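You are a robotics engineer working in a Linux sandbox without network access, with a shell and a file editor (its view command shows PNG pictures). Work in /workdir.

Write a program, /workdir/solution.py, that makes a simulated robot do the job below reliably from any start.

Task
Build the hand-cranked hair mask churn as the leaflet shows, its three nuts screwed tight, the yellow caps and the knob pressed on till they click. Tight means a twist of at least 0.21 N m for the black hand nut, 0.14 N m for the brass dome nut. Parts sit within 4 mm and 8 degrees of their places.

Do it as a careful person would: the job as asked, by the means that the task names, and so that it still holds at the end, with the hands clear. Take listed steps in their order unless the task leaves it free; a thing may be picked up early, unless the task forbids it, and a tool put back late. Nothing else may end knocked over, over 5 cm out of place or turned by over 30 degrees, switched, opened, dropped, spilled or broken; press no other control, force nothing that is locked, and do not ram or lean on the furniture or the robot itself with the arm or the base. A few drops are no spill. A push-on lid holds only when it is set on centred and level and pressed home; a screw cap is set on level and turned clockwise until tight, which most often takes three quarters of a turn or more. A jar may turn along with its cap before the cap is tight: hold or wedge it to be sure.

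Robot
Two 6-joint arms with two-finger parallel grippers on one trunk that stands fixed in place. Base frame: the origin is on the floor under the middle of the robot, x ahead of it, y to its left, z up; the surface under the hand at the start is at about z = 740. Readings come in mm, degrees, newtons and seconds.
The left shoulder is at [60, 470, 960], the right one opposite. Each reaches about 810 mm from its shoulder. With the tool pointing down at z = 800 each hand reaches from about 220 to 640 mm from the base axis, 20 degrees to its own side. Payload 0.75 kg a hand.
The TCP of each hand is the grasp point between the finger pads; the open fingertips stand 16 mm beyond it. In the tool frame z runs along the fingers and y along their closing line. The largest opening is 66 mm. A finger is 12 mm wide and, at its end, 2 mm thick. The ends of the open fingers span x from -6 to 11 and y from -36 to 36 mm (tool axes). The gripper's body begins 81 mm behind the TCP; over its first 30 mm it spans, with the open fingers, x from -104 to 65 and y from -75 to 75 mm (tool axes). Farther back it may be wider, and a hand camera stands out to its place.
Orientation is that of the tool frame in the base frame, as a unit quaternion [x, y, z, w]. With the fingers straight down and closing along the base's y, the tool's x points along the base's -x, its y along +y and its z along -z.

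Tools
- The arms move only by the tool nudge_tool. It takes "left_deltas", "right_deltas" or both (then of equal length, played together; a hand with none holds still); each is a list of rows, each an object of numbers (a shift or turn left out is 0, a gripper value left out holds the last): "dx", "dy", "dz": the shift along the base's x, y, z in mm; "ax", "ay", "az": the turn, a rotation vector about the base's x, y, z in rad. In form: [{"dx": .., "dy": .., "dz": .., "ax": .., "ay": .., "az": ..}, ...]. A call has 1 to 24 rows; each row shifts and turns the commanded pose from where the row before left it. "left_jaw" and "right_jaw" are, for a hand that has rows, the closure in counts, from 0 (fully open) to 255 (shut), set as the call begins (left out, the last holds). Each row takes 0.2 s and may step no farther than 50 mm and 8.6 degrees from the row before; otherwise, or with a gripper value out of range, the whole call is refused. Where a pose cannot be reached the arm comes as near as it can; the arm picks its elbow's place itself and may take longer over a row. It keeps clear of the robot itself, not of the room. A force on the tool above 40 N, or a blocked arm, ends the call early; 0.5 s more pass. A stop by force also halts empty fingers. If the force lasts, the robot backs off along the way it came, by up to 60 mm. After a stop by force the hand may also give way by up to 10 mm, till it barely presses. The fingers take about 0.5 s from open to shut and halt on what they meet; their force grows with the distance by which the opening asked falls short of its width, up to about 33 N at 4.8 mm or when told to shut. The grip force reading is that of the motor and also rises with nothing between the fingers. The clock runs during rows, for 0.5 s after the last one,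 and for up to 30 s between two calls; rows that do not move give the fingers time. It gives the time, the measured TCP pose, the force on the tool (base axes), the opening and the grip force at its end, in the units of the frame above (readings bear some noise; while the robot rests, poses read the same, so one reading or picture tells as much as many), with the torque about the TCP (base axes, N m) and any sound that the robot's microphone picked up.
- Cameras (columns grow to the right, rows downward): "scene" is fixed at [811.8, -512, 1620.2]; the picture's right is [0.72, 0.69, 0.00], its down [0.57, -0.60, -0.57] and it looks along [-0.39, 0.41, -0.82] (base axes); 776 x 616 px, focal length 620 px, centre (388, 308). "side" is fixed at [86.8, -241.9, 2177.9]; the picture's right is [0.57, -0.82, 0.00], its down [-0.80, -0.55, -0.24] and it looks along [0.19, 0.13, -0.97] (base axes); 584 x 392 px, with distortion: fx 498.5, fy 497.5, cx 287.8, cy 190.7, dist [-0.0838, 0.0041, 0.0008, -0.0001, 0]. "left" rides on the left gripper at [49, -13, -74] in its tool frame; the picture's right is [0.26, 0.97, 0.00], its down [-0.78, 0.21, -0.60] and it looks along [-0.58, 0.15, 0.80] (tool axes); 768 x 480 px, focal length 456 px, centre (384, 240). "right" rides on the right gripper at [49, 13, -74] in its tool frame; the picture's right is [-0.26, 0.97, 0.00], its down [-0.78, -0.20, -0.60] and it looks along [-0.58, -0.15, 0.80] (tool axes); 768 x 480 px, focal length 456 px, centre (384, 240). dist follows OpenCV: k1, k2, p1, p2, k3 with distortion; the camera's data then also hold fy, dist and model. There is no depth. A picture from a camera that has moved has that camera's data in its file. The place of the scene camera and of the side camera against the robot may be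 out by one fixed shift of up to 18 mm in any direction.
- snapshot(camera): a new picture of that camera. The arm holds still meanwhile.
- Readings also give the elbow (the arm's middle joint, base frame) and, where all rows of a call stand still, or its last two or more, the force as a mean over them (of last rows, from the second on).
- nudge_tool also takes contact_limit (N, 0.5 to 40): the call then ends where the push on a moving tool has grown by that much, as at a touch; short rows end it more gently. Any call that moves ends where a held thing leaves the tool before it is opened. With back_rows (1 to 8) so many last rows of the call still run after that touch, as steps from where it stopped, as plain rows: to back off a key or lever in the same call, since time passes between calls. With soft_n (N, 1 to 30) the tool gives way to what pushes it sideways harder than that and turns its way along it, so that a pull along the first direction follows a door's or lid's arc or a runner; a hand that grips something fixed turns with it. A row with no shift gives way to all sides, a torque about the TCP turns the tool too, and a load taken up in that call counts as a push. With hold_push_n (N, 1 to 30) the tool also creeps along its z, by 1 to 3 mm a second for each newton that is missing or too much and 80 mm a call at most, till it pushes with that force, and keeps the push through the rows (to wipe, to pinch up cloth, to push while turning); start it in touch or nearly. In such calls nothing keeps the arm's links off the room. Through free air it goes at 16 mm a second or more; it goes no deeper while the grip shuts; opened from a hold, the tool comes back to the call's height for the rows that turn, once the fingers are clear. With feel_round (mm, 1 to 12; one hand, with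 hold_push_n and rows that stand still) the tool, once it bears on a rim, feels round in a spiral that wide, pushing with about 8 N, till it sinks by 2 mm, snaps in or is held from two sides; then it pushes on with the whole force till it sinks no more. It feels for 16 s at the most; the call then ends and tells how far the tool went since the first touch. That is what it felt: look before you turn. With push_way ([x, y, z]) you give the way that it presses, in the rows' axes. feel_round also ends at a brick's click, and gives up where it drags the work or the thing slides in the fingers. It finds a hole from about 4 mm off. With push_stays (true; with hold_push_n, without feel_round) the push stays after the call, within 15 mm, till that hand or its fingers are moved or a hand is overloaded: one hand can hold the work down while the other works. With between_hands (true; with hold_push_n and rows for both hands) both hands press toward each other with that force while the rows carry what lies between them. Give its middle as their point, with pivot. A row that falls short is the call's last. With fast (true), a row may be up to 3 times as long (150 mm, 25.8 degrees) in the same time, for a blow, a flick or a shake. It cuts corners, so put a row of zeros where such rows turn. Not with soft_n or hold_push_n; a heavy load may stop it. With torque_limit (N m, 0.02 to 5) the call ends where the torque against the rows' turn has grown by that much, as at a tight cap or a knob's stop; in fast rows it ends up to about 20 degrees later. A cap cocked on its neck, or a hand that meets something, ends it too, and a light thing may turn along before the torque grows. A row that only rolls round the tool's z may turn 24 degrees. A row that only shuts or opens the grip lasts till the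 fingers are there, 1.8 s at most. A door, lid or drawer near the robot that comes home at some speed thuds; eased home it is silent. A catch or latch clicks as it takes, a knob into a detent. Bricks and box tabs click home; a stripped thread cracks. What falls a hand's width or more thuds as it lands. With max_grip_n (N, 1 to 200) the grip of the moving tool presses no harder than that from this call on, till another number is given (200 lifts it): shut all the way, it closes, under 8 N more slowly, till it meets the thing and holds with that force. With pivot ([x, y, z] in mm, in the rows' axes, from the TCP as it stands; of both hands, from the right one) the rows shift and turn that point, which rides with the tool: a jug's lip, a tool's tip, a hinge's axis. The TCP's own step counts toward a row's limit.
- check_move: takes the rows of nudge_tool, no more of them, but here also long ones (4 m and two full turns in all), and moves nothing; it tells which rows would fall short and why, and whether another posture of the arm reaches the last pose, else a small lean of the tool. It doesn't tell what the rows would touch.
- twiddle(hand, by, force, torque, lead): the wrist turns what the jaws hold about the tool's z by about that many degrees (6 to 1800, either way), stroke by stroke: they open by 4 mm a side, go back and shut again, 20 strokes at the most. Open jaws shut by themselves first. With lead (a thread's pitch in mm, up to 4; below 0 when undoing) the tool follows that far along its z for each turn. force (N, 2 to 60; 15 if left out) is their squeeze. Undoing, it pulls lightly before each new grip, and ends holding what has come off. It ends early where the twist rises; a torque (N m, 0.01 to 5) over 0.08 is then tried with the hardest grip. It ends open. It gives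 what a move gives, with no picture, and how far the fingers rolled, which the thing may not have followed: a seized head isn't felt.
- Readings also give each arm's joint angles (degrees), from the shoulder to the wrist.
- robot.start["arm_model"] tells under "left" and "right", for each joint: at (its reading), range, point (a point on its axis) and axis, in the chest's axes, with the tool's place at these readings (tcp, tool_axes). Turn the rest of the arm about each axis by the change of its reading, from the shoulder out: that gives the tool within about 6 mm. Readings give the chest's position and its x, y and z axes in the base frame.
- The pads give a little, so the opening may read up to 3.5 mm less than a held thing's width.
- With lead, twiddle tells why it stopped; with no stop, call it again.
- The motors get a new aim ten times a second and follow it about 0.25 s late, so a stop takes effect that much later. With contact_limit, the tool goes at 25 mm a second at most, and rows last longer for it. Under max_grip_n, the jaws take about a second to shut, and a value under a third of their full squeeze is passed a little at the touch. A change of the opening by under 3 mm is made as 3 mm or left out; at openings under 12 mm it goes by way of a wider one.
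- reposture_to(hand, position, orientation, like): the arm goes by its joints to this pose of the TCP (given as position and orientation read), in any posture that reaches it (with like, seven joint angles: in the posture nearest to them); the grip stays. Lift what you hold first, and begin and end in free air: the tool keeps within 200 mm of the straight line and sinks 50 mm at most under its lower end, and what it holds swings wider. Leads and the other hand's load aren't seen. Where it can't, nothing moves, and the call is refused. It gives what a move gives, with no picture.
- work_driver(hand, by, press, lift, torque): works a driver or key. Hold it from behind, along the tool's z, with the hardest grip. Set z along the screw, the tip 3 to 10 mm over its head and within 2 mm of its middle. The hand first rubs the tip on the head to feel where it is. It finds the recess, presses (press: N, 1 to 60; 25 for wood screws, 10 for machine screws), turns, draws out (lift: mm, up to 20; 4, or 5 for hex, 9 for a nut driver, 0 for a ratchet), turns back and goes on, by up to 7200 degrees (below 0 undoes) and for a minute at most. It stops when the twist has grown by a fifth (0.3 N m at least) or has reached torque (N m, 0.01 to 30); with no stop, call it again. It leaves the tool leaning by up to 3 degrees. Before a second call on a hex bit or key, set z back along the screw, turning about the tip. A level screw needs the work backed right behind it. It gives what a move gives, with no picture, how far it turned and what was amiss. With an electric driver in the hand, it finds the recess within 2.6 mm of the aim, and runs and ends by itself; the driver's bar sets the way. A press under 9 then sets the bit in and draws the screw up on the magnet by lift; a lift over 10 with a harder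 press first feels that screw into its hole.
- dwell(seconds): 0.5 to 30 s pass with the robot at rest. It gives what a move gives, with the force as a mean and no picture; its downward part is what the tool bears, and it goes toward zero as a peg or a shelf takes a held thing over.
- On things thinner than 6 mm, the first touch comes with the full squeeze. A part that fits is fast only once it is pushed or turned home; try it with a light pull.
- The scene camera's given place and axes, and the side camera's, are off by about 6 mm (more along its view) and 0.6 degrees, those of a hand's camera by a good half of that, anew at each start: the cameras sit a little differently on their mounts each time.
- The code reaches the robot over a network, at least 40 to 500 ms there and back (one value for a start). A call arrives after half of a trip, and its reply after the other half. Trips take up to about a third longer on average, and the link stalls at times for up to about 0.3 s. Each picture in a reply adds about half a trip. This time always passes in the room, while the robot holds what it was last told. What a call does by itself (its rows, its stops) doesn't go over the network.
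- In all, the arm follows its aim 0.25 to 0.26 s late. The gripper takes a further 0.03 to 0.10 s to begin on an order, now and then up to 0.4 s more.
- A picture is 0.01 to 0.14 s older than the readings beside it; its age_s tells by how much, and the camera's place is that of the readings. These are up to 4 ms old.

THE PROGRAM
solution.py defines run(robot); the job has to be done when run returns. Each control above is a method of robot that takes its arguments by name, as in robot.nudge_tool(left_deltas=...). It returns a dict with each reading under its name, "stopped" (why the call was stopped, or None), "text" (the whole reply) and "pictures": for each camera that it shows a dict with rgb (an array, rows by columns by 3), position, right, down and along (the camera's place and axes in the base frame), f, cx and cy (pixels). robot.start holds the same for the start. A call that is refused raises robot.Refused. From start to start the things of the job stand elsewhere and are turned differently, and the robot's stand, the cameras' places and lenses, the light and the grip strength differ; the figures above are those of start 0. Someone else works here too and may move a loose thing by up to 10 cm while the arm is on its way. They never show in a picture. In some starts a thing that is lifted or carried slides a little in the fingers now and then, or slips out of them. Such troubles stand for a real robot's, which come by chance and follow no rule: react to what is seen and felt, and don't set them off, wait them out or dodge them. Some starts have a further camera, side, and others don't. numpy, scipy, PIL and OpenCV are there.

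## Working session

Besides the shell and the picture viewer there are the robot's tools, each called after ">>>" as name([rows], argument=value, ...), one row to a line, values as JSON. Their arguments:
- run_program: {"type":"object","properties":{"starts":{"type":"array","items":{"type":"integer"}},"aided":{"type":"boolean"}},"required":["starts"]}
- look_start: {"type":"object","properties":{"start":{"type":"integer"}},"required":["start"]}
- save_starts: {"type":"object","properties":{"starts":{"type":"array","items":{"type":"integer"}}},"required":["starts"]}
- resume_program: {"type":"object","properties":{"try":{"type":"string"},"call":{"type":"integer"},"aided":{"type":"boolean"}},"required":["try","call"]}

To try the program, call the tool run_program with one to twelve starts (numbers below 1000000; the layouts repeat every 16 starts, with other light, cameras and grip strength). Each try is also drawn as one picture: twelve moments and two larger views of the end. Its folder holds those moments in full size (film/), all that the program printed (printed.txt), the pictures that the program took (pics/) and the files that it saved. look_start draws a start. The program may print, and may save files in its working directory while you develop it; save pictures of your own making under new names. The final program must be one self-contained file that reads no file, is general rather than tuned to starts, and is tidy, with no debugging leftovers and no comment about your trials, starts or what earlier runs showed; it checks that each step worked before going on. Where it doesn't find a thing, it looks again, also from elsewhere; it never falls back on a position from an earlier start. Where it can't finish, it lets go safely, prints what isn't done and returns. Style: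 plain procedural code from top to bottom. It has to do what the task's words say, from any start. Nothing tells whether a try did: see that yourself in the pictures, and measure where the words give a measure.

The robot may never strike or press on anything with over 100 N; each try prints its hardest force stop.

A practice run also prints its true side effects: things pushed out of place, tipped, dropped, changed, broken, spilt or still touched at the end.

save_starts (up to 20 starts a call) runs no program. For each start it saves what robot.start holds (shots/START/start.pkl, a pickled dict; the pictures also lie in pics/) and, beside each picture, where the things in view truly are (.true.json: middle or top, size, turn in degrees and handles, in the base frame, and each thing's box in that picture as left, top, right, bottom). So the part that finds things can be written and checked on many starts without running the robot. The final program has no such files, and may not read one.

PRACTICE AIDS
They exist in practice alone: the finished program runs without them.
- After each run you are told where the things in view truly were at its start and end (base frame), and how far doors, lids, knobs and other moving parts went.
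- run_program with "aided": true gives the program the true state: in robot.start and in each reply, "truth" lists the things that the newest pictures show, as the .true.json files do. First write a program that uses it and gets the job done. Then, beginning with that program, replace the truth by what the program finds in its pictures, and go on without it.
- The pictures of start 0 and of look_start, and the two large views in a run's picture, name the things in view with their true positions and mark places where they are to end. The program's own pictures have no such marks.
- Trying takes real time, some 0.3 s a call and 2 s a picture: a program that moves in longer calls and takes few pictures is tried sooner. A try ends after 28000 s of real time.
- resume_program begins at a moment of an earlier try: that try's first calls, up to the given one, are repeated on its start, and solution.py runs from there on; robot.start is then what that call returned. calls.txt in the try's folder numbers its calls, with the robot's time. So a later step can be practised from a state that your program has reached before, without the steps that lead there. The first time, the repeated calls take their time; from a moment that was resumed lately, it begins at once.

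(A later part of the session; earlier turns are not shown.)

```bash
cd /workdir && cat src/s1_geometry.py src/s2_shapes.py
```

```text
"""Builds the hand-cranked hair mask churn with two arms and their hand cameras.

Lengths are in mm, angles in radians unless a name says degrees. A pose is a 4x4 matrix. A part's frame has its origin in the
middle of its underside and z up; the frame of the base, whose x runs towards the ring, is also that of the whole churn.
"""
import cv2
import numpy as np
from scipy.spatial.transform import Rotation

DEG = np.pi / 180
UP = np.array([0., 0., 1.])
robot = None


class Trouble(Exception):
    """A step did not work out."""


# ---------------------------------------------------------------- geometry

def rot(a, i, j):
    """The turn by one angle or many that takes axis i towards axis j."""
    R = np.zeros(np.shape(a) + (3, 3)) + np.eye(3)
    R[..., i, i] = R[..., j, j] = np.cos(a)
    R[..., j, i], R[..., i, j] = np.sin(a), -np.sin(a)
    return R


def rot_y(a):
    return rot(a, 2, 0)


def rot_z(a):
    return rot(a, 0, 1)


def turn(vector):
    return cv2.Rodrigues(np.array(vector, float))[0]


def turn_vector(R):
    return Rotation.from_matrix(R).as_rotvec()


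def pose(R, p):
    T = np.zeros(np.broadcast_shapes(np.shape(R)[:-2], np.shape(p)[:-1]) + (4, 4))
    T[..., :3, :3], T[..., :3, 3], T[..., 3, 3] = R, p, 1
    return T


def at(x, y, z, yaw=0.):
    return pose(rot_z(yaw), [x, y, z])


def inverse(T):
    return np.linalg.inv(T)


def apply(T, points):
    """One pose applied to points, or many poses to the same points."""
    shift = T[..., None, :3, 3] if np.ndim(points) == 2 else T[..., :3, 3]
    return np.asarray(points, float) @ np.swapaxes(T[..., :3, :3], -1, -2) + shift


def shifted(T, shift):
    return pose(T[..., :3, :3], T[..., :3, 3] + shift)


def twist(x, about):
    """The motion that shifts by x[:3] and turns by x[3:] about a point."""
    R = turn(x[3:])
    return pose(R, about + x[:3] - R @ about)


def untwist(motion, about):
    return np.r_[apply(motion, about) - about, turn_vector(motion[:3, :3])]


def norm(v):
    return np.linalg.norm(v, axis=-1)


def unit(v):
    return v / np.maximum(norm(v), 1e-9)[..., None]


def wrap(a, period=2 * np.pi):
    return (a + period / 2) % period - period / 2


def heading(T):
    return np.arctan2(T[1, 0] - T[0, 1], T[0, 0] + T[1, 1])


def lean(T):
    return np.arccos(np.clip(T[..., 2, 2], -1, 1))
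# ---------------------------------------------------------------- shapes

def circle(r, x=0., y=0.):
    a = np.linspace(0, 2 * np.pi, int(np.clip(6 * r, 24, 120)), endpoint=False)
    n = np.c_[np.cos(a), np.sin(a)]
    return dict(p=n * r + [x, y], n=n, centre=np.array([x, y]), r=r)


def polygon(corners, step=1.):
    corners = np.array(corners, float)
    p, n = [], []
    for a, b in zip(corners, np.roll(corners, -1, 0)):
        k = max(1, round(norm(b - a) / step))
        p.append(a + (np.arange(k)[:, None] + .5) / k * (b - a))
        n.append(np.tile(unit(b - a)[::-1] * [1, -1], (k, 1)))
    return dict(p=np.vstack(p), n=np.vstack(n), corners=corners)


def box(length, width, x=0., y=0., step=1., yaw=0.):
    corners = np.array([[-1, -1], [1, -1], [1, 1], [-1, 1]]) * [length / 2, width / 2]
    return polygon(corners @ rot_z(-yaw)[:2, :2] + [x, y], step)


def lobed(r, depth, lobes):
    a = np.arange(6 * lobes) * np.pi / 3 / lobes
    return polygon(np.c_[np.cos(a), np.sin(a)] * (r + depth * np.cos(lobes * a))[:, None], 3)


def toothed(teeth, flank):
    """The outline of a gear with a tooth on its x axis; flank lists radius and half width from root to tip."""
    tooth = np.vstack([np.array(flank) * [1, -1], flank[::-1]])
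    return polygon(np.vstack([tooth @ rot_z(-2 * np.pi * k / teeth)[:2, :2] for k in range(teeth)]), 2)


def arc_ended(r, width):
    a = np.linspace(-1, 1, 5) * np.arcsin(width / 2 / r)
    arc = r * np.c_[np.cos(a), np.sin(a)]
    return polygon(np.vstack([arc, -arc]), 1.5)


def solid(outline, z0, z1, holes=(), top=0., foot=0., steel=False):
    """An upright prism; top and foot round its edges off (None: that edge is not looked for)."""
    s = dict(outline=outline, z0=z0, z1=z1, holes=holes, top=top, foot=foot, steel=steel)
    if any('corners' in o for o in (outline, *holes)):
        low = outline['p'].min(0) - 3
        size = outline['p'].max(0) + 3 - low
        scale = min(6., 900 / size.max())
        mask = np.zeros((size * scale).astype(int)[::-1] + 1, np.uint8)
        for o in (outline, *holes):
            cv2.fillPoly(mask, [np.int32((o.get('corners', o['p']) - low) * scale * 16)], int(o is outline), shift=4)
        s.update(mask=cv2.erode(mask, np.ones((5, 5))), low=low, scale=scale)
    return s


def pin(r, z0, z1, x=0., chamfer=1.5):
    return [solid(circle(r, x), z0, z1 - chamfer, steel=True),
            solid(circle(r - chamfer, x), z1 - chamfer, z1, foot=None, steel=True)]


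def wire_loops(reach, z0, z1, r):
    ends = [((6, z0), (reach - 3, z0)), ((reach, z0 + 3), (reach, z1 - 3)), ((6, z1), (reach - 3, z1))]
    return [dict(rod=[rot_z(k * np.pi / 2) @ [x, 0, z] for x, z in pair], r=r, steel=True) for k in range(4) for pair in ends]


def kind(name, colour, solids, **facts):
    """A kind of part. It looks the same after a turn by period degrees (0: after any) and can rest at the tilts in rests."""
    skin = []
    for s in solids:
        if 'rod' in s:
            skin.append(np.linspace(*s['rod'], 6) * [1.1, 1.1, 1])
        else:
            rim = s['outline']['p'][::max(1, round(3 / np.median(norm(np.diff(s['outline']['p'], axis=0)))))]
            skin += [np.c_[rim, np.full(len(rim), z)] for z in np.linspace(s['z0'], s['z1'], int((s['z1'] - s['z0']) / 8) + 2)]
    skin = np.vstack(skin)
    middle = (skin.min(0) + skin.max(0)) / 2
    return dict(dict(count=1, period=0, rests=(0,), name=name, colour=colour, solids=solids, skin=skin, middle=middle, height=skin[:, 2].max(),
                     size=norm(skin - middle).max()), **facts)


def moved(part, motion):
    return dict(part, T=motion @ part['T'])


def middle(part):
    return apply(part['T'], part['middle'])


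KINDS = {k['name']: k for k in (
    kind('mat', 'mat', [solid(box(800, 320, step=5), -8, 0, top=2.5, foot=None)], period=180),
    kind('base', 'green', [solid(box(250, 130, step=3), 0, 16, top=4, foot=4), solid(circle(59.3, 25), 16, 21, [circle(55, 25)]),
                  *pin(4, 16, 120, 105), *pin(4, 16, 120, -105)], period=360),
    kind('pot', 'cream', [solid(circle(54), 0, 70, [circle(51)], top=1, foot=2)]),
    kind('bar', 'blue', [solid(arc_ended(49.5, 24), 0, 11), *pin(3, 11, 40, 20), *pin(3, 11, 40, -20)], period=180),
    kind('paddle', 'steel', [solid(circle(6), 0, 83), solid(box(8, 8), 83, 95.5), *pin(3.5, 95.5, 103, chamfer=1),
                    *wire_loops(16.6, 5.4, 44.4, 1.8)], count=2, period=90, rests=(0, 90)),
    kind('sleeve', 'black', [solid(circle(10), 0, 82, [circle(4.4)])], count=2),
    kind('bridge', 'green', [solid(box(240, 50, step=2), 0, 8, [circle(4.4, 105), circle(4.4, -105), circle(9.5, 5), circle(9.5, 45)]),
                    *pin(4, 8, 71, -45)], period=360),
    kind('nut', 'black', [solid(circle(7.7), 0, 4.3, [circle(4.15)]), solid(lobed(14, .5, 8), 4.3, 14.9, [circle(4.15)], top=1.6),
                 solid(circle(12.6), 14.9, 15, [circle(4.15)], foot=None)], count=2, period=45, rests=(0, 180)),
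    kind('collar', 'steel', [solid(circle(12), 0, 8, [circle(4.4)])]),
    kind('bush', 'brass', [solid(circle(8.9), 0, 6.5, [circle(6.4)]), solid(circle(14), 6.5, 14.5, [circle(6.4)])], count=2,
         rests=(0, 54, 180)),
    kind('gear', 'white', [solid(toothed(10, [(14.8, 2.46), (19.7, 2.7), (23.5, .83)]), 0, 12, [box(8.6, 8.6)])], count=2,
         period=180, teeth=10),
    kind('cap', 'yellow', [solid(circle(9), 0, 11, [circle(3.5)], top=None), solid(circle(9), 8, 14, top=2.2, foot=None)],
         count=2, rests=(0, 90, 180)),
    kind('big gear', 'red', [solid(toothed(15, [(24.85, 2.5), (29.8, 2.65), (33.5, .83)]), 0, 12), solid(circle(12), 12, 34),
                      solid(box(15.5, 15.5), 34, 44, [circle(4.4)])], period=360, teeth=15),
    kind('crank', 'steel', [solid(circle(15.9), 0, 10, [box(16.6, 16.6)]), solid(box(41, 17.5, 33.5), 0, 9.1, top=1),
                   *pin(4, 9.1, 26, 45)], period=360),
    kind('knob', 'brown', [solid(circle(11), 0, 28, [circle(5)], top=None), solid(circle(11), 24, 32, top=3, foot=None)],
         rests=(0, 90, 180)),
    kind('dome nut', 'brass', [solid(circle(12), 0, 14, [circle(4.15)], top=None), solid(circle(12), 10, 18, top=3, foot=None)],
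         rests=(0, 90, 180)))}
```

```bash
cd /workdir && cat src/s3_pictures.py src/s4_arms.py
```

```text
# ---------------------------------------------------------------- fitting shapes to pictures

def hidden(solids, P, eye):
    """Which of the points P the solids hide from the eye (all in their frame)."""
    D = eye - P
    D[np.abs(D) < 1e-9] = 1e-9
    out = np.zeros(len(P), bool)
    for s in solids:
        if 'rod' in s:
            continue
        ta = (s['z0'] + .15 + .7 * (s['foot'] or 0) - P[:, 2]) / D[:, 2]
        tb = (s['z1'] - .15 - .7 * (s['top'] or 0) - P[:, 2]) / D[:, 2]
        ta, tb = np.maximum(np.minimum(ta, tb), 0), np.minimum(np.maximum(ta, tb), 1)
        i = np.flatnonzero((tb > ta) & ~out)
        if not len(i):
            continue
        A, B = P[i, :2] + ta[i, None] * D[i, :2], P[i, :2] + tb[i, None] * D[i, :2]
        if 'mask' in s:
            Q = A[:, None] + np.linspace(0, 1, 11)[:, None] * (B - A)[:, None]
            Q = np.clip((Q - s['low']) * s['scale'] + .5, 0, np.array(s['mask'].shape[::-1]) - 1).astype(int)
            out[i] = s['mask'][Q[..., 1], Q[..., 0]].any(1)
        else:
            A, B = A - s['outline']['centre'], B - s['outline']['centre']
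            E = B - A
            t = np.clip(-(A * E).sum(1) / ((E * E).sum(1) + 1e-9), 0, 1)
            hit = norm(A + t[:, None] * E) < s['outline']['r'] - .15 - .3 * (s['top'] or 0)
            for hole in s['holes']:
                hit &= np.maximum(norm(A), norm(B)) > hole['r'] + .15
            out[i] = hit
    return out


def line_edge(a, b, outward):
    k = int(np.clip(norm(b - a) / 1.2, 1, 36))
    return np.c_[a + (np.arange(k)[:, None] + .5) / k * (b - a), np.tile(np.r_[unit(b - a), outward, 1], (k, 1))]


def rim_edge(outline, z, up, rounding, eye, side=1):
    """Edge points round the top (up = 1) or the underside (up = -1) of an outline, or of a hole (side = -1)."""
    p, n = outline['p'], outline['n'] * side
    rise = (eye[2] - z) * up
    a = np.arctan2(((p - eye[:2]) * n).sum(1) * np.sign(rise), abs(rise))
    zero = np.zeros(len(p))
    rows = np.c_[p - n * rounding * (1 - np.cos(a))[:, None], z - up * rounding * (1 - np.sin(a)),
                 -n[:, 1], n[:, 0], zero, n * np.cos(a)[:, None], up * np.sin(a), a > 0]
    return rows[a > 0] if rounding else rows


def edges(solids, eye):
    """The edges seen from the eye, in rows: point, tangent, direction out of the material, is it a contour, solid's number."""
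    found = []
    for number, s in enumerate(solids):
        rows = []
        if 'rod' in s:
            a, b = s['rod']
            side = unit(np.cross(b - a, eye - a)) * s['r']
            rows = [line_edge(a + d, b + d, d) for d in (side, -side)]
        else:
            o = s['outline']
            for z, up, rounding in ((s['z1'], 1, s['top']), (s['z0'], -1, s['foot'])):
                if rounding is not None:
                    rows.append(rim_edge(o, z, up, rounding, eye))
                    rows += [rim_edge(hole, z, up, 0, eye, -1) for hole in s['holes']]
            low, high = s['z0'] + (s['foot'] or 0), s['z1'] - (s['top'] or 0)
            if high - low > 2.5 and 'r' in o and norm(eye[:2] - o['centre']) > o['r']:
                d = eye[:2] - o['centre']
                for a in np.arctan2(d[1], d[0]) + np.array([-1, 1]) * np.arccos(o['r'] / norm(d)):
                    n = np.array([np.cos(a), np.sin(a), 0])
                    p = np.r_[o['centre'], 0] + o['r'] * n
                    rows.append(line_edge(p + low * UP, p + high * UP, n))
            elif high - low > 2.5 and len(o.get('corners', ())) == 4 and not s['top']:
                rows += [line_edge(np.r_[c, low], np.r_[c, high], np.r_[c, 0]) for c in o['corners']]
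        rows = np.vstack(rows or [np.zeros((0, 10))])
        found.append(np.c_[rows, np.full(len(rows), number)])
    found = np.vstack(found)
    return found[~hidden(solids, found[:, :3], eye)]


def project(view, points):
    Y = (points - view['T'][:3, 3]) @ view['T'][:3, :3]
    return Y[..., :2] / np.maximum(Y[..., 2:], 1) * view['f'] + view['centre']


def ray(view, pixel):
    d = (np.asarray(pixel) - view['centre']) / view['f']
    return np.concatenate([d, np.ones_like(d[..., :1])], -1) @ view['T'][:3, :3].T


def on_level(view, pixel, z):
    d, eye = ray(view, pixel), view['T'][:3, 3]
    return eye + d * (z - eye[2]) / np.minimum(d[..., 2:], -1e-3)


def in_picture(view, uv):
    height, width = view['free'].shape
    ok = (uv[:, 0] > 4) & (uv[:, 0] < width - 5) & (uv[:, 1] > 4) & (uv[:, 1] < height - 5)
    ok[ok] = view['free'][uv[ok, 1].astype(int), uv[ok, 0].astype(int)]
    return ok


def outline(view, part, others=()):
    """The edge points of a part that show in a view, with their pixels and outward normals in the picture."""
    eye, T = view['T'][:3, 3], part['T']
    E = edges(part['solids'], apply(inverse(T), eye))
    W = apply(T, E[:, :3])
    uv = project(view, W)
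    ok = in_picture(view, uv) & ((W - eye) @ view['T'][:3, 2] > 20)
    sight = unit(W - eye)
    for other in others:
        near = ok & (norm(np.cross(sight, middle(other) - eye)) < other['size'])
        if near.any() and other['T'] is not T:
            back = inverse(other['T'])
            ok[near] = ~hidden(other['solids'], apply(back, W[near]), apply(back, eye))
    E, W, uv = E[ok], W[ok], uv[ok]
    n = unit(project(view, W + .1 * E[:, 3:6] @ T[:3, :3].T) - uv)[:, ::-1] * [1, -1]
    n[((project(view, W + .1 * E[:, 6:9] @ T[:3, :3].T) - uv) * n).sum(1) < 0] *= -1
    return dict(points=W, uv=uv, n=n, contour=E[:, 9] > 0, solid=E[:, 10].astype(int))


def profiles(image, uv, n, span):
    """The colours along each normal, from -span to span pixels."""
    Q = uv[:, None] + np.arange(-span, span + 1.)[:, None] * n[:, None]
    total = 0
    for side in (-1.5, 0, 1.5):
        R = (Q + side * (n[:, ::-1] * [1, -1])[:, None]).astype(np.float32)
        total = total + cv2.remap(image, R[..., 0], R[..., 1], cv2.INTER_LINEAR, borderMode=cv2.BORDER_REPLICATE)
    return total / 3


def seek(view, line, reach):
    """For each edge point, the offset along its normal to the likeliest edge in the picture, and that edge's strength."""
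    span = int(2 * reach) + 3
    colours = profiles(view['image'], line['uv'], line['n'], span)
    step = (colours[:, 2:] - colours[:, :-2]) / (2 * colours.mean(1, keepdims=True) + 16)
    grey = step.mean(2, keepdims=True)
    g = np.sqrt(grey[..., 0] ** 2 + 5 * ((step - grey) ** 2).sum(2))
    offsets = np.arange(2 - span, span - 1)
    middle = g[:, 1:-1]
    peak = (middle >= g[:, 2:]) & (middle > g[:, :-2])
    k = np.argmax(peak * middle ** 2 / (middle ** 2 + .06 ** 2) * np.exp(-.5 * (offsets / reach) ** 2), 1)
    i = np.arange(len(k))
    a, b, c = g[i, k], g[i, k + 1], g[i, k + 2]
    return offsets[k] + np.clip((a - c) / np.minimum(2 * (a - 2 * b + c), -1e-6), -.5, .5), peak[i, k] * b * b / (b * b + .03 ** 2)


def edge_maps(view):
    """How clearly the picture has an edge at each pixel, for eight directions of its normal."""
    if 'maps' not in view:
        mix = np.float32([[1 / 3, 1 / 3, 1 / 3], [1.6, -1.6, 0], [.9, .9, -1.8]])
        image = cv2.transform(np.log(view['image'] + 8), mix)
        gx, gy = (cv2.Sobel(image, cv2.CV_32F, dx, 1 - dx, scale=1 / 8) for dx in (1, 0))
        xx, xy, yy = (gx * gx).sum(2), (gx * gy).sum(2), (gy * gy).sum(2)
        maps = [np.maximum(np.cos(a) * (xx - yy) + 2 * np.sin(a) * xy, 0) / (xx + yy + .03 ** 2) for a in np.arange(8) * np.pi / 4]
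        view['maps'] = np.float16([cv2.GaussianBlur(np.float32(m), (0, 0), 1.2) * view['free'] for m in maps])
    return view['maps']


def slide(view, line, reach):
    """The shift in the picture, up to reach pixels, that best lays an outline on edges, and how well it does."""
    maps = edge_maps(view)
    pick = slice(None, None, len(line['uv']) // 250 + 1)
    uv, n = np.round(line['uv'][pick]).astype(int), line['n'][pick]
    k = np.round(np.arctan2(n[:, 1], n[:, 0]) * 8 / np.pi).astype(int) % 8
    shifts = 2 * np.arange(-(int(reach) // 2), int(reach) // 2 + 1)
    u = np.clip(uv[:, :1] + shifts, 0, maps.shape[2] - 1)
    v = np.clip(uv[:, 1:] + shifts, 0, maps.shape[1] - 1)
    score = maps[k[:, None, None], v[:, :, None], u[:, None, :]].mean(0)
    j, i = np.unravel_index(score.argmax(), score.shape)
    return np.array([shifts[i], shifts[j]], float), score[j, i]


def sensitivity(view, line, about):
    """How far each edge point moves along its normal for a twist about a point."""
    R, n = view['T'][:3, :3], line['n']
    Y = (line['points'] - view['T'][:3, 3]) @ R
    pull = (np.c_[n, -(n * Y[:, :2]).sum(1) / Y[:, 2]] * view['f'] / Y[:, 2:]) @ R.T
    return np.c_[pull, np.cross(line['points'] - about, pull)]


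def fit(views, parts, about, spread, others=(), start=np.eye(4), reaches=(4, 3, 2, 1.5, 1.2)):
    """Moves a rigid group of parts onto the edges in the views.

    spread holds the uncertainty of the parts' poses as a twist about a point. Gives the motion, the share of the edge points
    that lie on an edge, their number, and the information on the twist.
    """
    prior = np.diag(np.asarray(spread, float) ** -2) if np.ndim(spread) == 1 else spread
    motion, share, count, information = start, 0., 0, np.zeros((6, 6))
    for reach in reaches:
        group = [moved(part, motion) for part in parts]
        centre = apply(motion, about)
        rows = []
        for view in views:
            for part in group:
                line = outline(view, part, [*group, *others])
                if len(line['uv']):
                    rows.append(np.c_[sensitivity(view, line, centre), np.transpose(seek(view, line, reach)), line['contour']])
        if not rows:
            return motion, 0., 0, information
        rows = np.vstack(rows)
        A, offset, strength, contour = rows[:, :6], rows[:, 6], rows[:, 7], rows[:, 8]
        so_far, x = untwist(motion, about), np.zeros(6)
        for _ in range(5):
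            weight = strength * (1 + contour) / (1 + ((offset - A @ x) / (.5 * reach)) ** 2) ** 2 / (2 * reach ** 2)
            information = A.T @ (A * weight[:, None])
            x = np.linalg.solve(information + prior, A.T @ (weight * offset) - prior @ so_far)
        motion = twist(x, centre) @ motion
        share = np.average(strength * np.exp(-.5 * (offset - A @ x) ** 2), weights=1 + contour)
        count = len(rows)
    return motion, share, count, information
# ---------------------------------------------------------------- arms

SIDE = {'left': 1, 'right': -1}
SHOULDER = {hand: np.array([60, 470. * side, 960]) for hand, side in SIDE.items()}
UPPER_ARM, FOREARM, HAND = np.array([59.55, 0, 300]), 300., 199.8
DOWN = np.diag([-1., 1, -1])
STICK = np.array([.15, .6, .25, .15, .15, .15]) * DEG
MOUNT = {hand: pose(rot_z(165.1 * DEG * side) @ rot_y(36.6 * DEG) @ rot_z(-90 * DEG), [48.7, -12.8 * side, -74.4])
         for hand, side in SIDE.items()}
FINGER = np.array([[8.42, 0, 15.37], [8.32, 1.5, 15.77], [-1.33, -.15, 15], [-.79, 1.5, 14],
                   [18.12, 6.5, -38.07], [19.32, 25.3, -38.77], [-19.67, 4.9, -35.83], [-13.19, 19, -40.95]])
KNUCKLE = np.array([[x, y, z] for x, z in ((19, -38), (28.5, -49), (31.5, -60), (-24, -45), (-24, -75), (20, -72)) for y in (5, 34)])
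arms = {}


def chain(hand, q):
    """The tool's pose as the robot reckons it from joint angles q, with a point on each joint's axis and the axes."""
    waist = rot_z(q[0])
    upper = waist @ rot_y(q[1])
    fore = upper @ rot_y(q[2])
    rolled = fore @ rot_z(q[3])
    tool = rolled @ rot_y(q[4]) @ rot_z(q[5])
    elbow = SHOULDER[hand] + upper @ UPPER_ARM
    wrist = elbow + fore[:, 2] * FOREARM
    return (pose(tool, wrist + tool[:, 2] * HAND), np.array([SHOULDER[hand], SHOULDER[hand], elbow, wrist, wrist, wrist]),
            np.array([UP, waist[:, 1], waist[:, 1], fore[:, 2], rolled[:, 1], tool[:, 2]]))


def solve_chain(hand, T):
    """The joint angles for one pose or many, with the arm stretched out towards those that lie too far."""
    w = T[..., :3, 3] - T[..., :3, 2] * HAND - SHOULDER[hand]
    upper, crook = norm(UPPER_ARM), np.arctan2(UPPER_ARM[0], UPPER_ARM[2])
    bend = np.arccos(np.clip((norm(w) ** 2 - upper ** 2 - FOREARM ** 2) / (2 * upper * FOREARM), -1, 1))
    waist = np.arctan2(w[..., 1], w[..., 0])
    lift = np.arctan2(norm(w[..., :2]), w[..., 2]) - np.arctan2(FOREARM * np.sin(bend), upper + FOREARM * np.cos(bend)) - crook
    M = rot_y(-lift - bend - crook) @ rot_z(-waist) @ T[..., :3, :3]
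    return np.stack([waist, lift, bend + crook, np.arctan2(M[..., 1, 2], M[..., 0, 2]), lean(M),
                     np.arctan2(M[..., 2, 1], -M[..., 2, 0])], -1)


def set_errors(hand, errors):
    """An arm's error figures are six offsets of its joints' readings and a twist of its shoulder."""
    arms[hand].update(errors=errors, offsets=errors[:6], stand=twist(errors[6:], SHOULDER[hand]))


def tool_at(hand, q):
    """The tool's true pose at joint readings q."""
    return arms[hand]['stand'] @ chain(hand, q + arms[hand]['offsets'])[0]


def joints_for(hand, T):
    """The joint readings at which the tool truly is at T."""
    return solve_chain(hand, inverse(arms[hand]['stand']) @ T) - arms[hand]['offsets']


def note_reading(hand, T):
    arms[hand]['q'] = solve_chain(hand, T)
    arms[hand]['T'] = tool_at(hand, arms[hand]['q'])


def note(reply):
    """Takes the readings of a reply in."""
    for hand, arm in arms.items():
        note_reading(hand, pose(Rotation.from_quat(reply[hand + '_orientation']).as_matrix(), reply[hand + '_position']))
        arm['width'] = reply[hand + '_width']
        arm['force'] = np.array(reply[hand + '_contact_force'])
    return reply


def row(step):
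    return dict(zip(('dx', 'dy', 'dz', 'ax', 'ay', 'az'), map(float, step)))


def send(hand, rows, jaw=None, **options):
    """Plays rows on one arm, up to a stop."""
    if jaw is not None:
        options[hand + '_jaw'] = int(np.clip(round(255 * (1 - jaw / 66)), 0, 255))
    for first in range(0, len(rows), 24):
        reply = note(robot.nudge_tool(**{hand + '_deltas': rows[first:first + 24]}, **options))
        if reply['stopped']:
            arms[hand]['slack'][:] = 0
            break
    return reply


def follow(hand, path, pace=30., rest=0, touching=False, **options):
    """Leads the arm through a list of joint readings, each joint's aim ahead of it by what its friction takes."""
    arm = arms[hand]
    q, before, lead = arm['q'], arm['q'], np.zeros(6)
    aim, rows = chain(hand, q + arm['slack'])[0], []
    for goal in path:
        travel = norm(tool_at(hand, goal)[:3, 3] - tool_at(hand, q)[:3, 3])
        count = int(max(travel / pace, np.abs((goal - q) * [1, 1, 1, 1, 1, .7]).sum() / (7.5 * DEG))) + 1
        step = (goal - q) / count
        for _ in range(count):
            q, lead = q + step, np.clip(lead + step / (.1 * DEG), -1, 1)
            T = chain(hand, q + STICK * lead)[0]
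            move = np.r_[T[:3, 3] - aim[:3, 3], turn_vector(T[:3, :3] @ aim[:3, :3].T)]
            pieces = int(max(norm(move[:3]) / 48, norm(move[3:]) / (8.4 * DEG))) + 1
            rows += [row(move / pieces)] * pieces
            aim = T
    reply = send(hand, rows + [row([0])] * rest, **options)
    if touching and not reply['stopped']:
        arm['slack'] = q + STICK * lead - arm['q']
    elif not reply['stopped']:
        behind = np.where(np.abs(arm['q'] - before) < 1.5 * DEG, q - arm['q'], 0)
        arm['slack'] = np.clip(STICK * lead + behind, -1.3 * STICK, 1.3 * STICK)
    return reply


def straight(hand, start, end, step=25.):
    """Joint angles along the straight way between two poses."""
    move = untwist(end @ inverse(start), start[:3, 3])
    count = int(max(norm(move[:3]) / step, norm(move[3:]) / (7 * DEG))) + 1
    return [joints_for(hand, twist(move * k / count, start[:3, 3]) @ start) for k in range(1, count + 1)]


def go(hand, T, **options):
    return follow(hand, straight(hand, arms[hand]['T'], T), **options)


def finger_corners(corners, width):
    return [(corners + [0, width / 2, 0]) * [1, side, 1] for side in (-1, 1)]


def look(hand):
    """A picture from a hand's camera, with the camera's pose and the pixels that the fingers leave free."""
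    picture = robot.snapshot(camera=hand)['pictures'][hand]
    u, _, vt = np.linalg.svd(np.transpose([picture['right'], picture['down'], picture['along']]))
    note_reading(hand, pose(u @ vt, picture['position']) @ inverse(MOUNT[hand]))
    return make_view(hand, picture)


def make_view(hand, picture):
    arm = arms[hand]
    view = dict(image=cv2.GaussianBlur(np.float32(picture['rgb']), (0, 0), .8), f=picture['f'], hand=hand, q=arm['q'],
                centre=np.array([picture['cx'] - .5, picture['cy'] - .5]), tool=arm['T'], T=arm['T'] @ arm['mount'])
    covered = np.zeros(view['image'].shape[:2], np.uint8)
    for corners in finger_corners(FINGER, arm['width']) + finger_corners(KNUCKLE, arm['width']):
        cv2.fillConvexPoly(covered, cv2.convexHull(np.int32(project(view, apply(arm['T'], corners)))), 1)
    view['free'] = cv2.dilate(covered, np.ones((9, 9))) == 0
    return view


def measure_mount(hand, views):
    """Finds where the camera sits on the hand from the outlines of the open fingers."""
    image = np.max([view['image'] for view in views], 0)
    view = dict(image=image, f=views[0]['f'], centre=views[0]['centre'], T=MOUNT[hand], free=np.ones(image.shape[:2], bool))
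    spread, t = np.array([2.5, 2.5, 2.5, .005, .005, .005]), np.linspace(.03, .97, 24)[:, None]
    for reach in (14, 10, 7, 5, 3, 2, 1.5, 1.5):
        parts = []
        for corners in finger_corners(FINGER, 66):
            uv = project(view, corners)
            hull = cv2.convexHull(np.float32(uv), returnPoints=False)[:, 0]
            for a, b in zip(hull, np.roll(hull, -1)):
                if min(a, b) < 4:
                    points = (corners[a] + t * (corners[b] - corners[a]))[::1 if norm(uv[b] - uv[a]) > 20 else 8]
                    parts.append(np.c_[points, np.tile(unit(uv[b] - uv[a])[::-1] * [1, -1], (len(points), 1))])
        parts = np.vstack(parts)
        parts = parts[in_picture(view, project(view, parts[:, :3])) & (parts[:, 2] > -22)]
        line = dict(points=parts[:, :3], uv=project(view, parts[:, :3]), n=parts[:, 3:])
        span = int(2 * reach) + 2
        grey = profiles(image, line['uv'], line['n'], span).mean(2)
        rise = np.maximum(grey[:, 2:] - grey[:, :-2], 0) ** 3 / (grey[:, :-2] + 8) + 1e-9
        offset = rise @ np.arange(1 - span, span) / rise.sum(1)
        eye = view['T'][:3, 3]
        A, so_far, x = -sensitivity(view, line, eye), untwist(view['T'] @ inverse(MOUNT[hand]), MOUNT[hand][:3, 3]), np.zeros(6)
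        for _ in range(5):
            weight = 1 / (1 + ((offset - A @ x) / (.5 * reach)) ** 2)
            x = np.linalg.solve(A.T @ (A * weight[:, None]) + np.diag(spread ** -2), A.T @ (weight * offset) - so_far / spread ** 2)
        view['T'] = twist(x, eye) @ view['T']
    arms[hand]['mount'] = view['T']
    return np.median(np.abs(offset - A @ x))


def start_arms():
    for hand in SIDE:
        arms[hand] = dict(mount=MOUNT[hand], slack=np.zeros(6), cast=np.zeros(2), held=None)
        set_errors(hand, np.zeros(12))
    note(robot.start)
```

```bash
cd /workdir && cat src/s5_survey.py src/s6_finding.py
```

```text
# ---------------------------------------------------------------- calibrating the arms

TABLE, MAT = 740., 748.
FLAT = np.array([30, 30, .05, .0005, .0005, .1])
ERROR_SPREAD = np.r_[np.array([.7, .5, .5, 2.2, 1.5, 2.5]) * DEG, 4, 2.5, 1.7, .005, .006, .003]
VIEW_SPREAD = np.array([.4, .4, .4, .001, .001, .001])


def aim_view(view, residue=np.zeros(6)):
    """Sets a view's pose from its joint readings and the arm's present error figures."""
    view['tool'] = tool_at(view['hand'], view['q'])
    T = view['tool'] @ arms[view['hand']]['mount']
    view['T'] = twist(residue, T[:3, 3]) @ T


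def calibrate(views, parts, reaches):
    """Adjusts the arms' error figures and the places of flat-standing parts till the outlines lie on the edges in all views."""
    first_view = 24 + 6 * len(parts)
    spread = np.concatenate([ERROR_SPREAD] * 2 + [FLAT] * len(parts) + [VIEW_SPREAD] * len(views))
    x = np.r_[arms['left']['errors'], arms['right']['errors'], np.zeros(len(spread) - 24)]
    for reach in reaches:
        H, g = np.diag(spread ** -2), -x / spread ** 2
        for j, view in enumerate(views):
            hand, eye = view['hand'], view['T'][:3, 3]
            _, points, axes = chain(hand, view['q'] + arms[hand]['offsets'])
            points, axes = np.vstack([points, [SHOULDER[hand]] * 3]), np.vstack([axes, np.eye(3)])
            carry = np.insert(np.c_[np.cross(axes, eye - points), axes], [6] * 3, np.eye(3, 6), 0).T
            for i, part in enumerate(parts):
                line = outline(view, part, parts)
                if len(line['uv']) > 10:
                    offset, strength = seek(view, line, reach)
                    by_camera = -sensitivity(view, line, eye)
                    A = np.c_[by_camera @ carry, sensitivity(view, line, part['T'][:3, 3]), by_camera]
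                    weight = strength * (1 + line['contour']) / (1 + (offset / reach) ** 2) ** 2 / (2 * reach ** 2)
                    k = np.r_[np.arange(12) + 12 * (hand == 'right'), np.arange(6) + 24 + 6 * i, np.arange(6) + first_view + 6 * j]
                    H[np.ix_(k, k)] += A.T @ (A * weight[:, None])
                    g[k] += A.T @ (weight * offset)
        step = np.linalg.solve(H, g)
        x += step
        set_errors('left', x[:12].copy())
        set_errors('right', x[12:24].copy())
        for part, change in zip(parts, step[24:].reshape(-1, 6)):
            part['T'] = twist(change, part['T'][:3, 3]) @ part['T']
        for view, residue in zip(views, x[first_view:].reshape(-1, 6)):
            aim_view(view, residue)
            view['residue'] = residue
# ---------------------------------------------------------------- finding the parts

# A colour is log(red / green), log(green / blue) and log(brightness / the picture's median), each with its spread.
COLOURS = dict(mat=((0, .23, 0), (.06, .07, .6)), green=((-.29, .33, -.3), (.1, .09, .6)), blue=((-.3, -.27, -.3), (.16, .17, .7)),
               red=((1.15, .26, -.7), (.35, .2, .8)), yellow=((.31, 1.4, -.2), (.1, .3, .6)), brass=((.35, 1.2, -.5), (.12, .35, .7)),
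               brown=((.55, .6, -.6), (.13, .17, .6)), black=((.05, .15, -1.1), (.09, .15, .35)),
               white=((.09, .17, .4), (.04, .05, .3)), cream=((.11, .23, 0), (.04, .08, .6)), steel=((.07, .22, 0), (.1, .12, .8)))
CELL = 4.
GRID = np.stack(np.meshgrid(np.arange(200, 760, CELL), np.arange(-700, 640, CELL), indexing='ij'), -1)
things = {}


def coloured(view, colour):
    """How well each pixel has a colour; steel has to glint as well."""
    if colour not in view:
        logs = np.log(view['image'] + 6)
        grey = logs.mean(2)
        tint = np.dstack([logs[..., :2] - logs[..., 1:] - arms[view['hand']]['cast'], grey - np.median(grey[view['free']])])
        mean, spread = np.float32(COLOURS[colour])
        likeness = np.exp(-.5 * (((tint - mean) / spread) ** 2).sum(2))
        if colour == 'steel':
            likeness = cv2.GaussianBlur(likeness, (0, 0), 2) * np.minimum(6 * np.float32(edge_maps(view)[::2]).mean(0), 1)
        view[colour] = np.float16(likeness)
    return np.float32(view[colour])


def measure_cast(hand, views):
    """Finds a camera's colour cast from the mat."""
    logs = np.log(np.vstack([view['image'][view['free']][::50] for view in views]) + 6)
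    tints, cast = logs[:, :2] - logs[:, 1:] - COLOURS['mat'][0][:2], np.zeros(2)
    for width in (.1, .07, .05, .04):
        cast = np.median(tints[norm(tints - cast) < width], 0)
    arms[hand]['cast'] = np.float32(cast)


def floor(points):
    """The height of the mat or the table under some points."""
    if 'mat' not in things:
        return np.full(np.shape(points)[:-1], MAT)
    mat = things['mat']
    inside = np.abs((points[..., :2] - mat['T'][:2, 3]) @ mat['T'][:2, :2]) < mat['skin'][:, :2].max(0) - .7
    return np.where(inside.all(-1), MAT, TABLE)


def on_table(points):
    """Which points lie on the part of the table that is round the mat and in front of the leaflet."""
    x, y = np.moveaxis(points[..., :2] - things['mat']['T'][:2, 3], -1, 0)
    return (x > -210) & (x < np.where(np.abs(y) < 230, 195, 260)) & (y > -600) & (y < 520)


def settled(part, R, xy):
    """A part with its middle over xy, turned by R and lowered onto what lies beneath."""
    T = pose(R, np.r_[xy[:2], 0] - R @ part['middle'])
    skin = apply(T, part['skin'])
    lift = (floor(skin) - skin[:, 2]).max() + {'bridge': 8, 'mat': -8}.get(part['name'], 0)
    return dict(part, T=shifted(T, UP * lift))


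def attitudes(part):
    """The ways in which a part can rest on level ground."""
    found = []
    for tilt in part['rests']:
        period = 360 / part['teeth'] if 'teeth' in part else part['period'] if tilt in (0, 180) else 360
        count = int(period * DEG * min(part['size'], 150) / 5) + 1
        found += [rot_z(k * period * DEG / count) @ rot_y(tilt * DEG) @ rot_z(45 * DEG * (tilt == 90)) for k in range(count)]
    return found


def slopes(part, xy):
    """The tilts that the mat's edge may give a part near xy."""
    found = [np.eye(3)]
    if 'mat' in things and part['size'] < 60:
        mat = things['mat']
        local = (xy - mat['T'][:2, 3]) @ mat['T'][:2, :2]
        beyond = np.abs(local) - mat['skin'][:, :2].max(0)
        axis = np.argmax(beyond)
        if abs(beyond[axis]) < part['size']:
            along = np.cross(UP, mat['T'][:3, axis] * np.sign(local[axis]))
            found += [turn(along * share * min(8 / part['size'], .6)) for share in (.6, 1.1)]
    return found


def uncovered(view, parts):
    """The pixels of a view that neither the fingers nor some parts cover."""
    free = np.uint8(view['free'])
    for part in parts:
        for s in part['solids']:
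            if 'outline' in s and part['name'] != 'mat':
                rim = s['outline'].get('corners', s['outline']['p'][::3])
                points = apply(part['T'], np.vstack([np.c_[rim, np.full(len(rim), z)] for z in (s['z0'], s['z1'])]))
                if ((points - view['T'][:3, 3]) @ view['T'][:3, 2]).min() > 10:
                    hull = cv2.convexHull(np.int32(project(view, points)))
                    cv2.polylines(cv2.fillConvexPoly(free, hull, 0), [hull], True, 0, 7)
    return free


def top_view(views, colour, height, others):
    """How well the views agree on a colour at each cell of the grid, at a height above the floor."""
    points = np.dstack([GRID, floor(GRID) + height])
    total, weights = 0, .05
    for view in views:
        uv = np.float32(project(view, points))
        weight = (300 / norm(points - view['T'][:3, 3])) ** 4 * cv2.remap(uncovered(view, others), uv, None, cv2.INTER_NEAREST)
        total = total + weight * cv2.remap(cv2.blur(coloured(view, colour), (5, 5)), uv, None, cv2.INTER_LINEAR)
        weights = weights + weight
    return np.float32(total / weights)


def stencil(part, R):
    """A filter that answers where a part's footprint stands out from its surroundings."""
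    corners = (part['skin'] - part['middle']) @ R.T
    half = int(norm(corners[:, :2]).max() / CELL) + 4
    inside = np.zeros((2 * half + 1,) * 2, np.float32)
    cv2.fillConvexPoly(inside, cv2.convexHull(np.int32(np.round(corners[:, 1::-1] / CELL + half))), 1)
    around = cv2.dilate(inside, np.ones((7, 7))) - inside
    return inside / inside.sum() - .7 * around / around.sum()


def candidates(views, part, others, count, allowed):
    """The likeliest places of a kind of part, each with the attitudes that suit it."""
    height = {'mat': 0, 'base': 16, 'bridge': 16, 'big gear': 12, 'bar': 11, 'paddle': 20, 'crank': 8}.get(part['name'], part['height'] * .6)
    evidence = top_view(views, part['colour'], height, others)
    ways = attitudes(part)
    scores = np.array([cv2.filter2D(evidence, -1, stencil(part, R), borderType=cv2.BORDER_CONSTANT) for R in ways])
    best = scores.max(0) * allowed
    found = []
    while len(found) < count and best.max() > max(.02, .2 * scores.max()):
        i, j = np.unravel_index(best.argmax(), best.shape)
        near = scores[:, max(i - 2, 0):i + 3, max(j - 2, 0):j + 3].max((1, 2))
        margin = .97 if part['size'] > 100 else .6
        found.append((GRID[i, j], [R for R, score in zip(ways, near) if score >= margin * best[i, j]]))
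        best[norm(GRID - GRID[i, j]) < max(20, .7 * part['size'])] = 0
    return found


def glide(views, part, others, reach):
    """Shifts a part over the table, by up to reach, to where its outline lies best on edges; gives it with that score."""
    steps = np.arange(-reach, reach + .1, 1.5)
    shifts = np.stack(np.meshgrid(steps, steps, [0.]), -1).reshape(-1, 3)
    total, count = 0, 20
    for view in views:
        line = outline(view, part, others)
        pick = slice(None, None, len(line['uv']) // 120 + 1)
        k = np.round(np.arctan2(line['n'][pick, 1], line['n'][pick, 0]) * 8 / np.pi).astype(int) % 8
        uv = line['uv'][pick, None] + project(view, middle(part) + shifts) - project(view, middle(part))
        uv = np.clip(uv + .5, 0, np.array(view['free'].shape[::-1]) - 1).astype(int)
        total, count = total + edge_maps(view)[k[:, None], uv[..., 1], uv[..., 0]].sum(0, float), count + len(k)
    return total.max() / count, dict(part, T=shifted(part['T'], shifts[total.argmax()]))


def best_views(views, point, count):
    def rank(view):
        return norm(point - view['T'][:3, 3]) / (.01 + in_picture(view, project(view, point + 15 * np.r_[np.eye(3), -np.eye(3)])).mean() ** 3)
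    return [view for view in sorted(views, key=rank)[:count] if in_picture(view, project(view, point[None]))[0]]


def colour_share(views, part, others):
    """How much of a part's outline has the part's colour on its inside."""
    values = [0.]
    for view in views:
        line = outline(view, part, others)
        pick = line['contour'] & ~np.array([s['steel'] for s in part['solids']])[line['solid']]
        uv = (line['uv'] - 2.5 * line['n'] + .5)[pick].astype(int)
        values += list(coloured(view, part['colour'])[uv[:, 1], uv[:, 0]])
    return np.mean(values)


def refined(views, part, others, spread, reaches=(4, 3, 2, 1.5, 1.2)):
    motion, share, _, _ = fit(views, [part], middle(part), spread, others, reaches=reaches)
    return dict(moved(part, motion), share=share)


def identify(views, part, xy, ways, others):
    """The pose near xy in which a kind of part fits the views best."""
    large = part['size'] > 100
    views = best_views(views, np.r_[xy, MAT + 10], 6 if large else 4)
    if not views:
        return dict(part, score=0)
    tilts = slopes(part, xy)
    guesses = sorted((glide(views[:3], settled(part, tilt @ R, xy), others, 15 if part['size'] > 60 else 9) for R in ways for tilt in tilts),
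                     key=lambda guess: -guess[0])
    give = .12 if len(tilts) > 1 else .01
    spread = [4, 4, 1.5, give, give, .1]
    fits = [refined(views, settled(guess, guess['T'][:3, :3], middle(guess)), others, spread) for _, guess in guesses[:4]]
    best = max(fits, key=lambda guess: guess['share'])
    if 'teeth' in part:
        turns = np.arange(0, part['period'], 360 / part['teeth']) * DEG
        fits = [refined(views, dict(best, T=best['T'] @ at(0, 0, 0, a)), others, spread, (1.2,)) for a in turns]
        best = max(fits, key=lambda guess: guess['share'])
    return dict(best, score=best['share'] * min(1, colour_share(views, best, others) / .3), cs=colour_share(views, best, others))


def find(views, part, others, count=1, within=True):
    """Up to count parts of a kind that the views show apart from the others, the best first."""
    allowed = within & on_table(GRID)
    for other in others:
        if other['name'] != 'mat':
            corners = cv2.convexHull(np.int32((apply(other['T'], other['skin'])[:, 1::-1] - GRID[0, 0, ::-1]) / CELL + .5))
            allowed = allowed & (cv2.fillConvexPoly(np.zeros(allowed.shape, np.uint8), corners, 1) == 0)
    tries = count + (4 if part['colour'] == 'steel' else 2 if part['size'] < 100 else 1)
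    fits = [identify(views, part, xy, ways, others) for xy, ways in candidates(views, part, others, tries, allowed)]
    found = []
    for guess in sorted(fits, key=lambda guess: -guess['score']):
        if guess['score'] > .1 and all(norm(middle(guess) - middle(other)) > 18 for other in found):
            found.append(guess)
    return found
```

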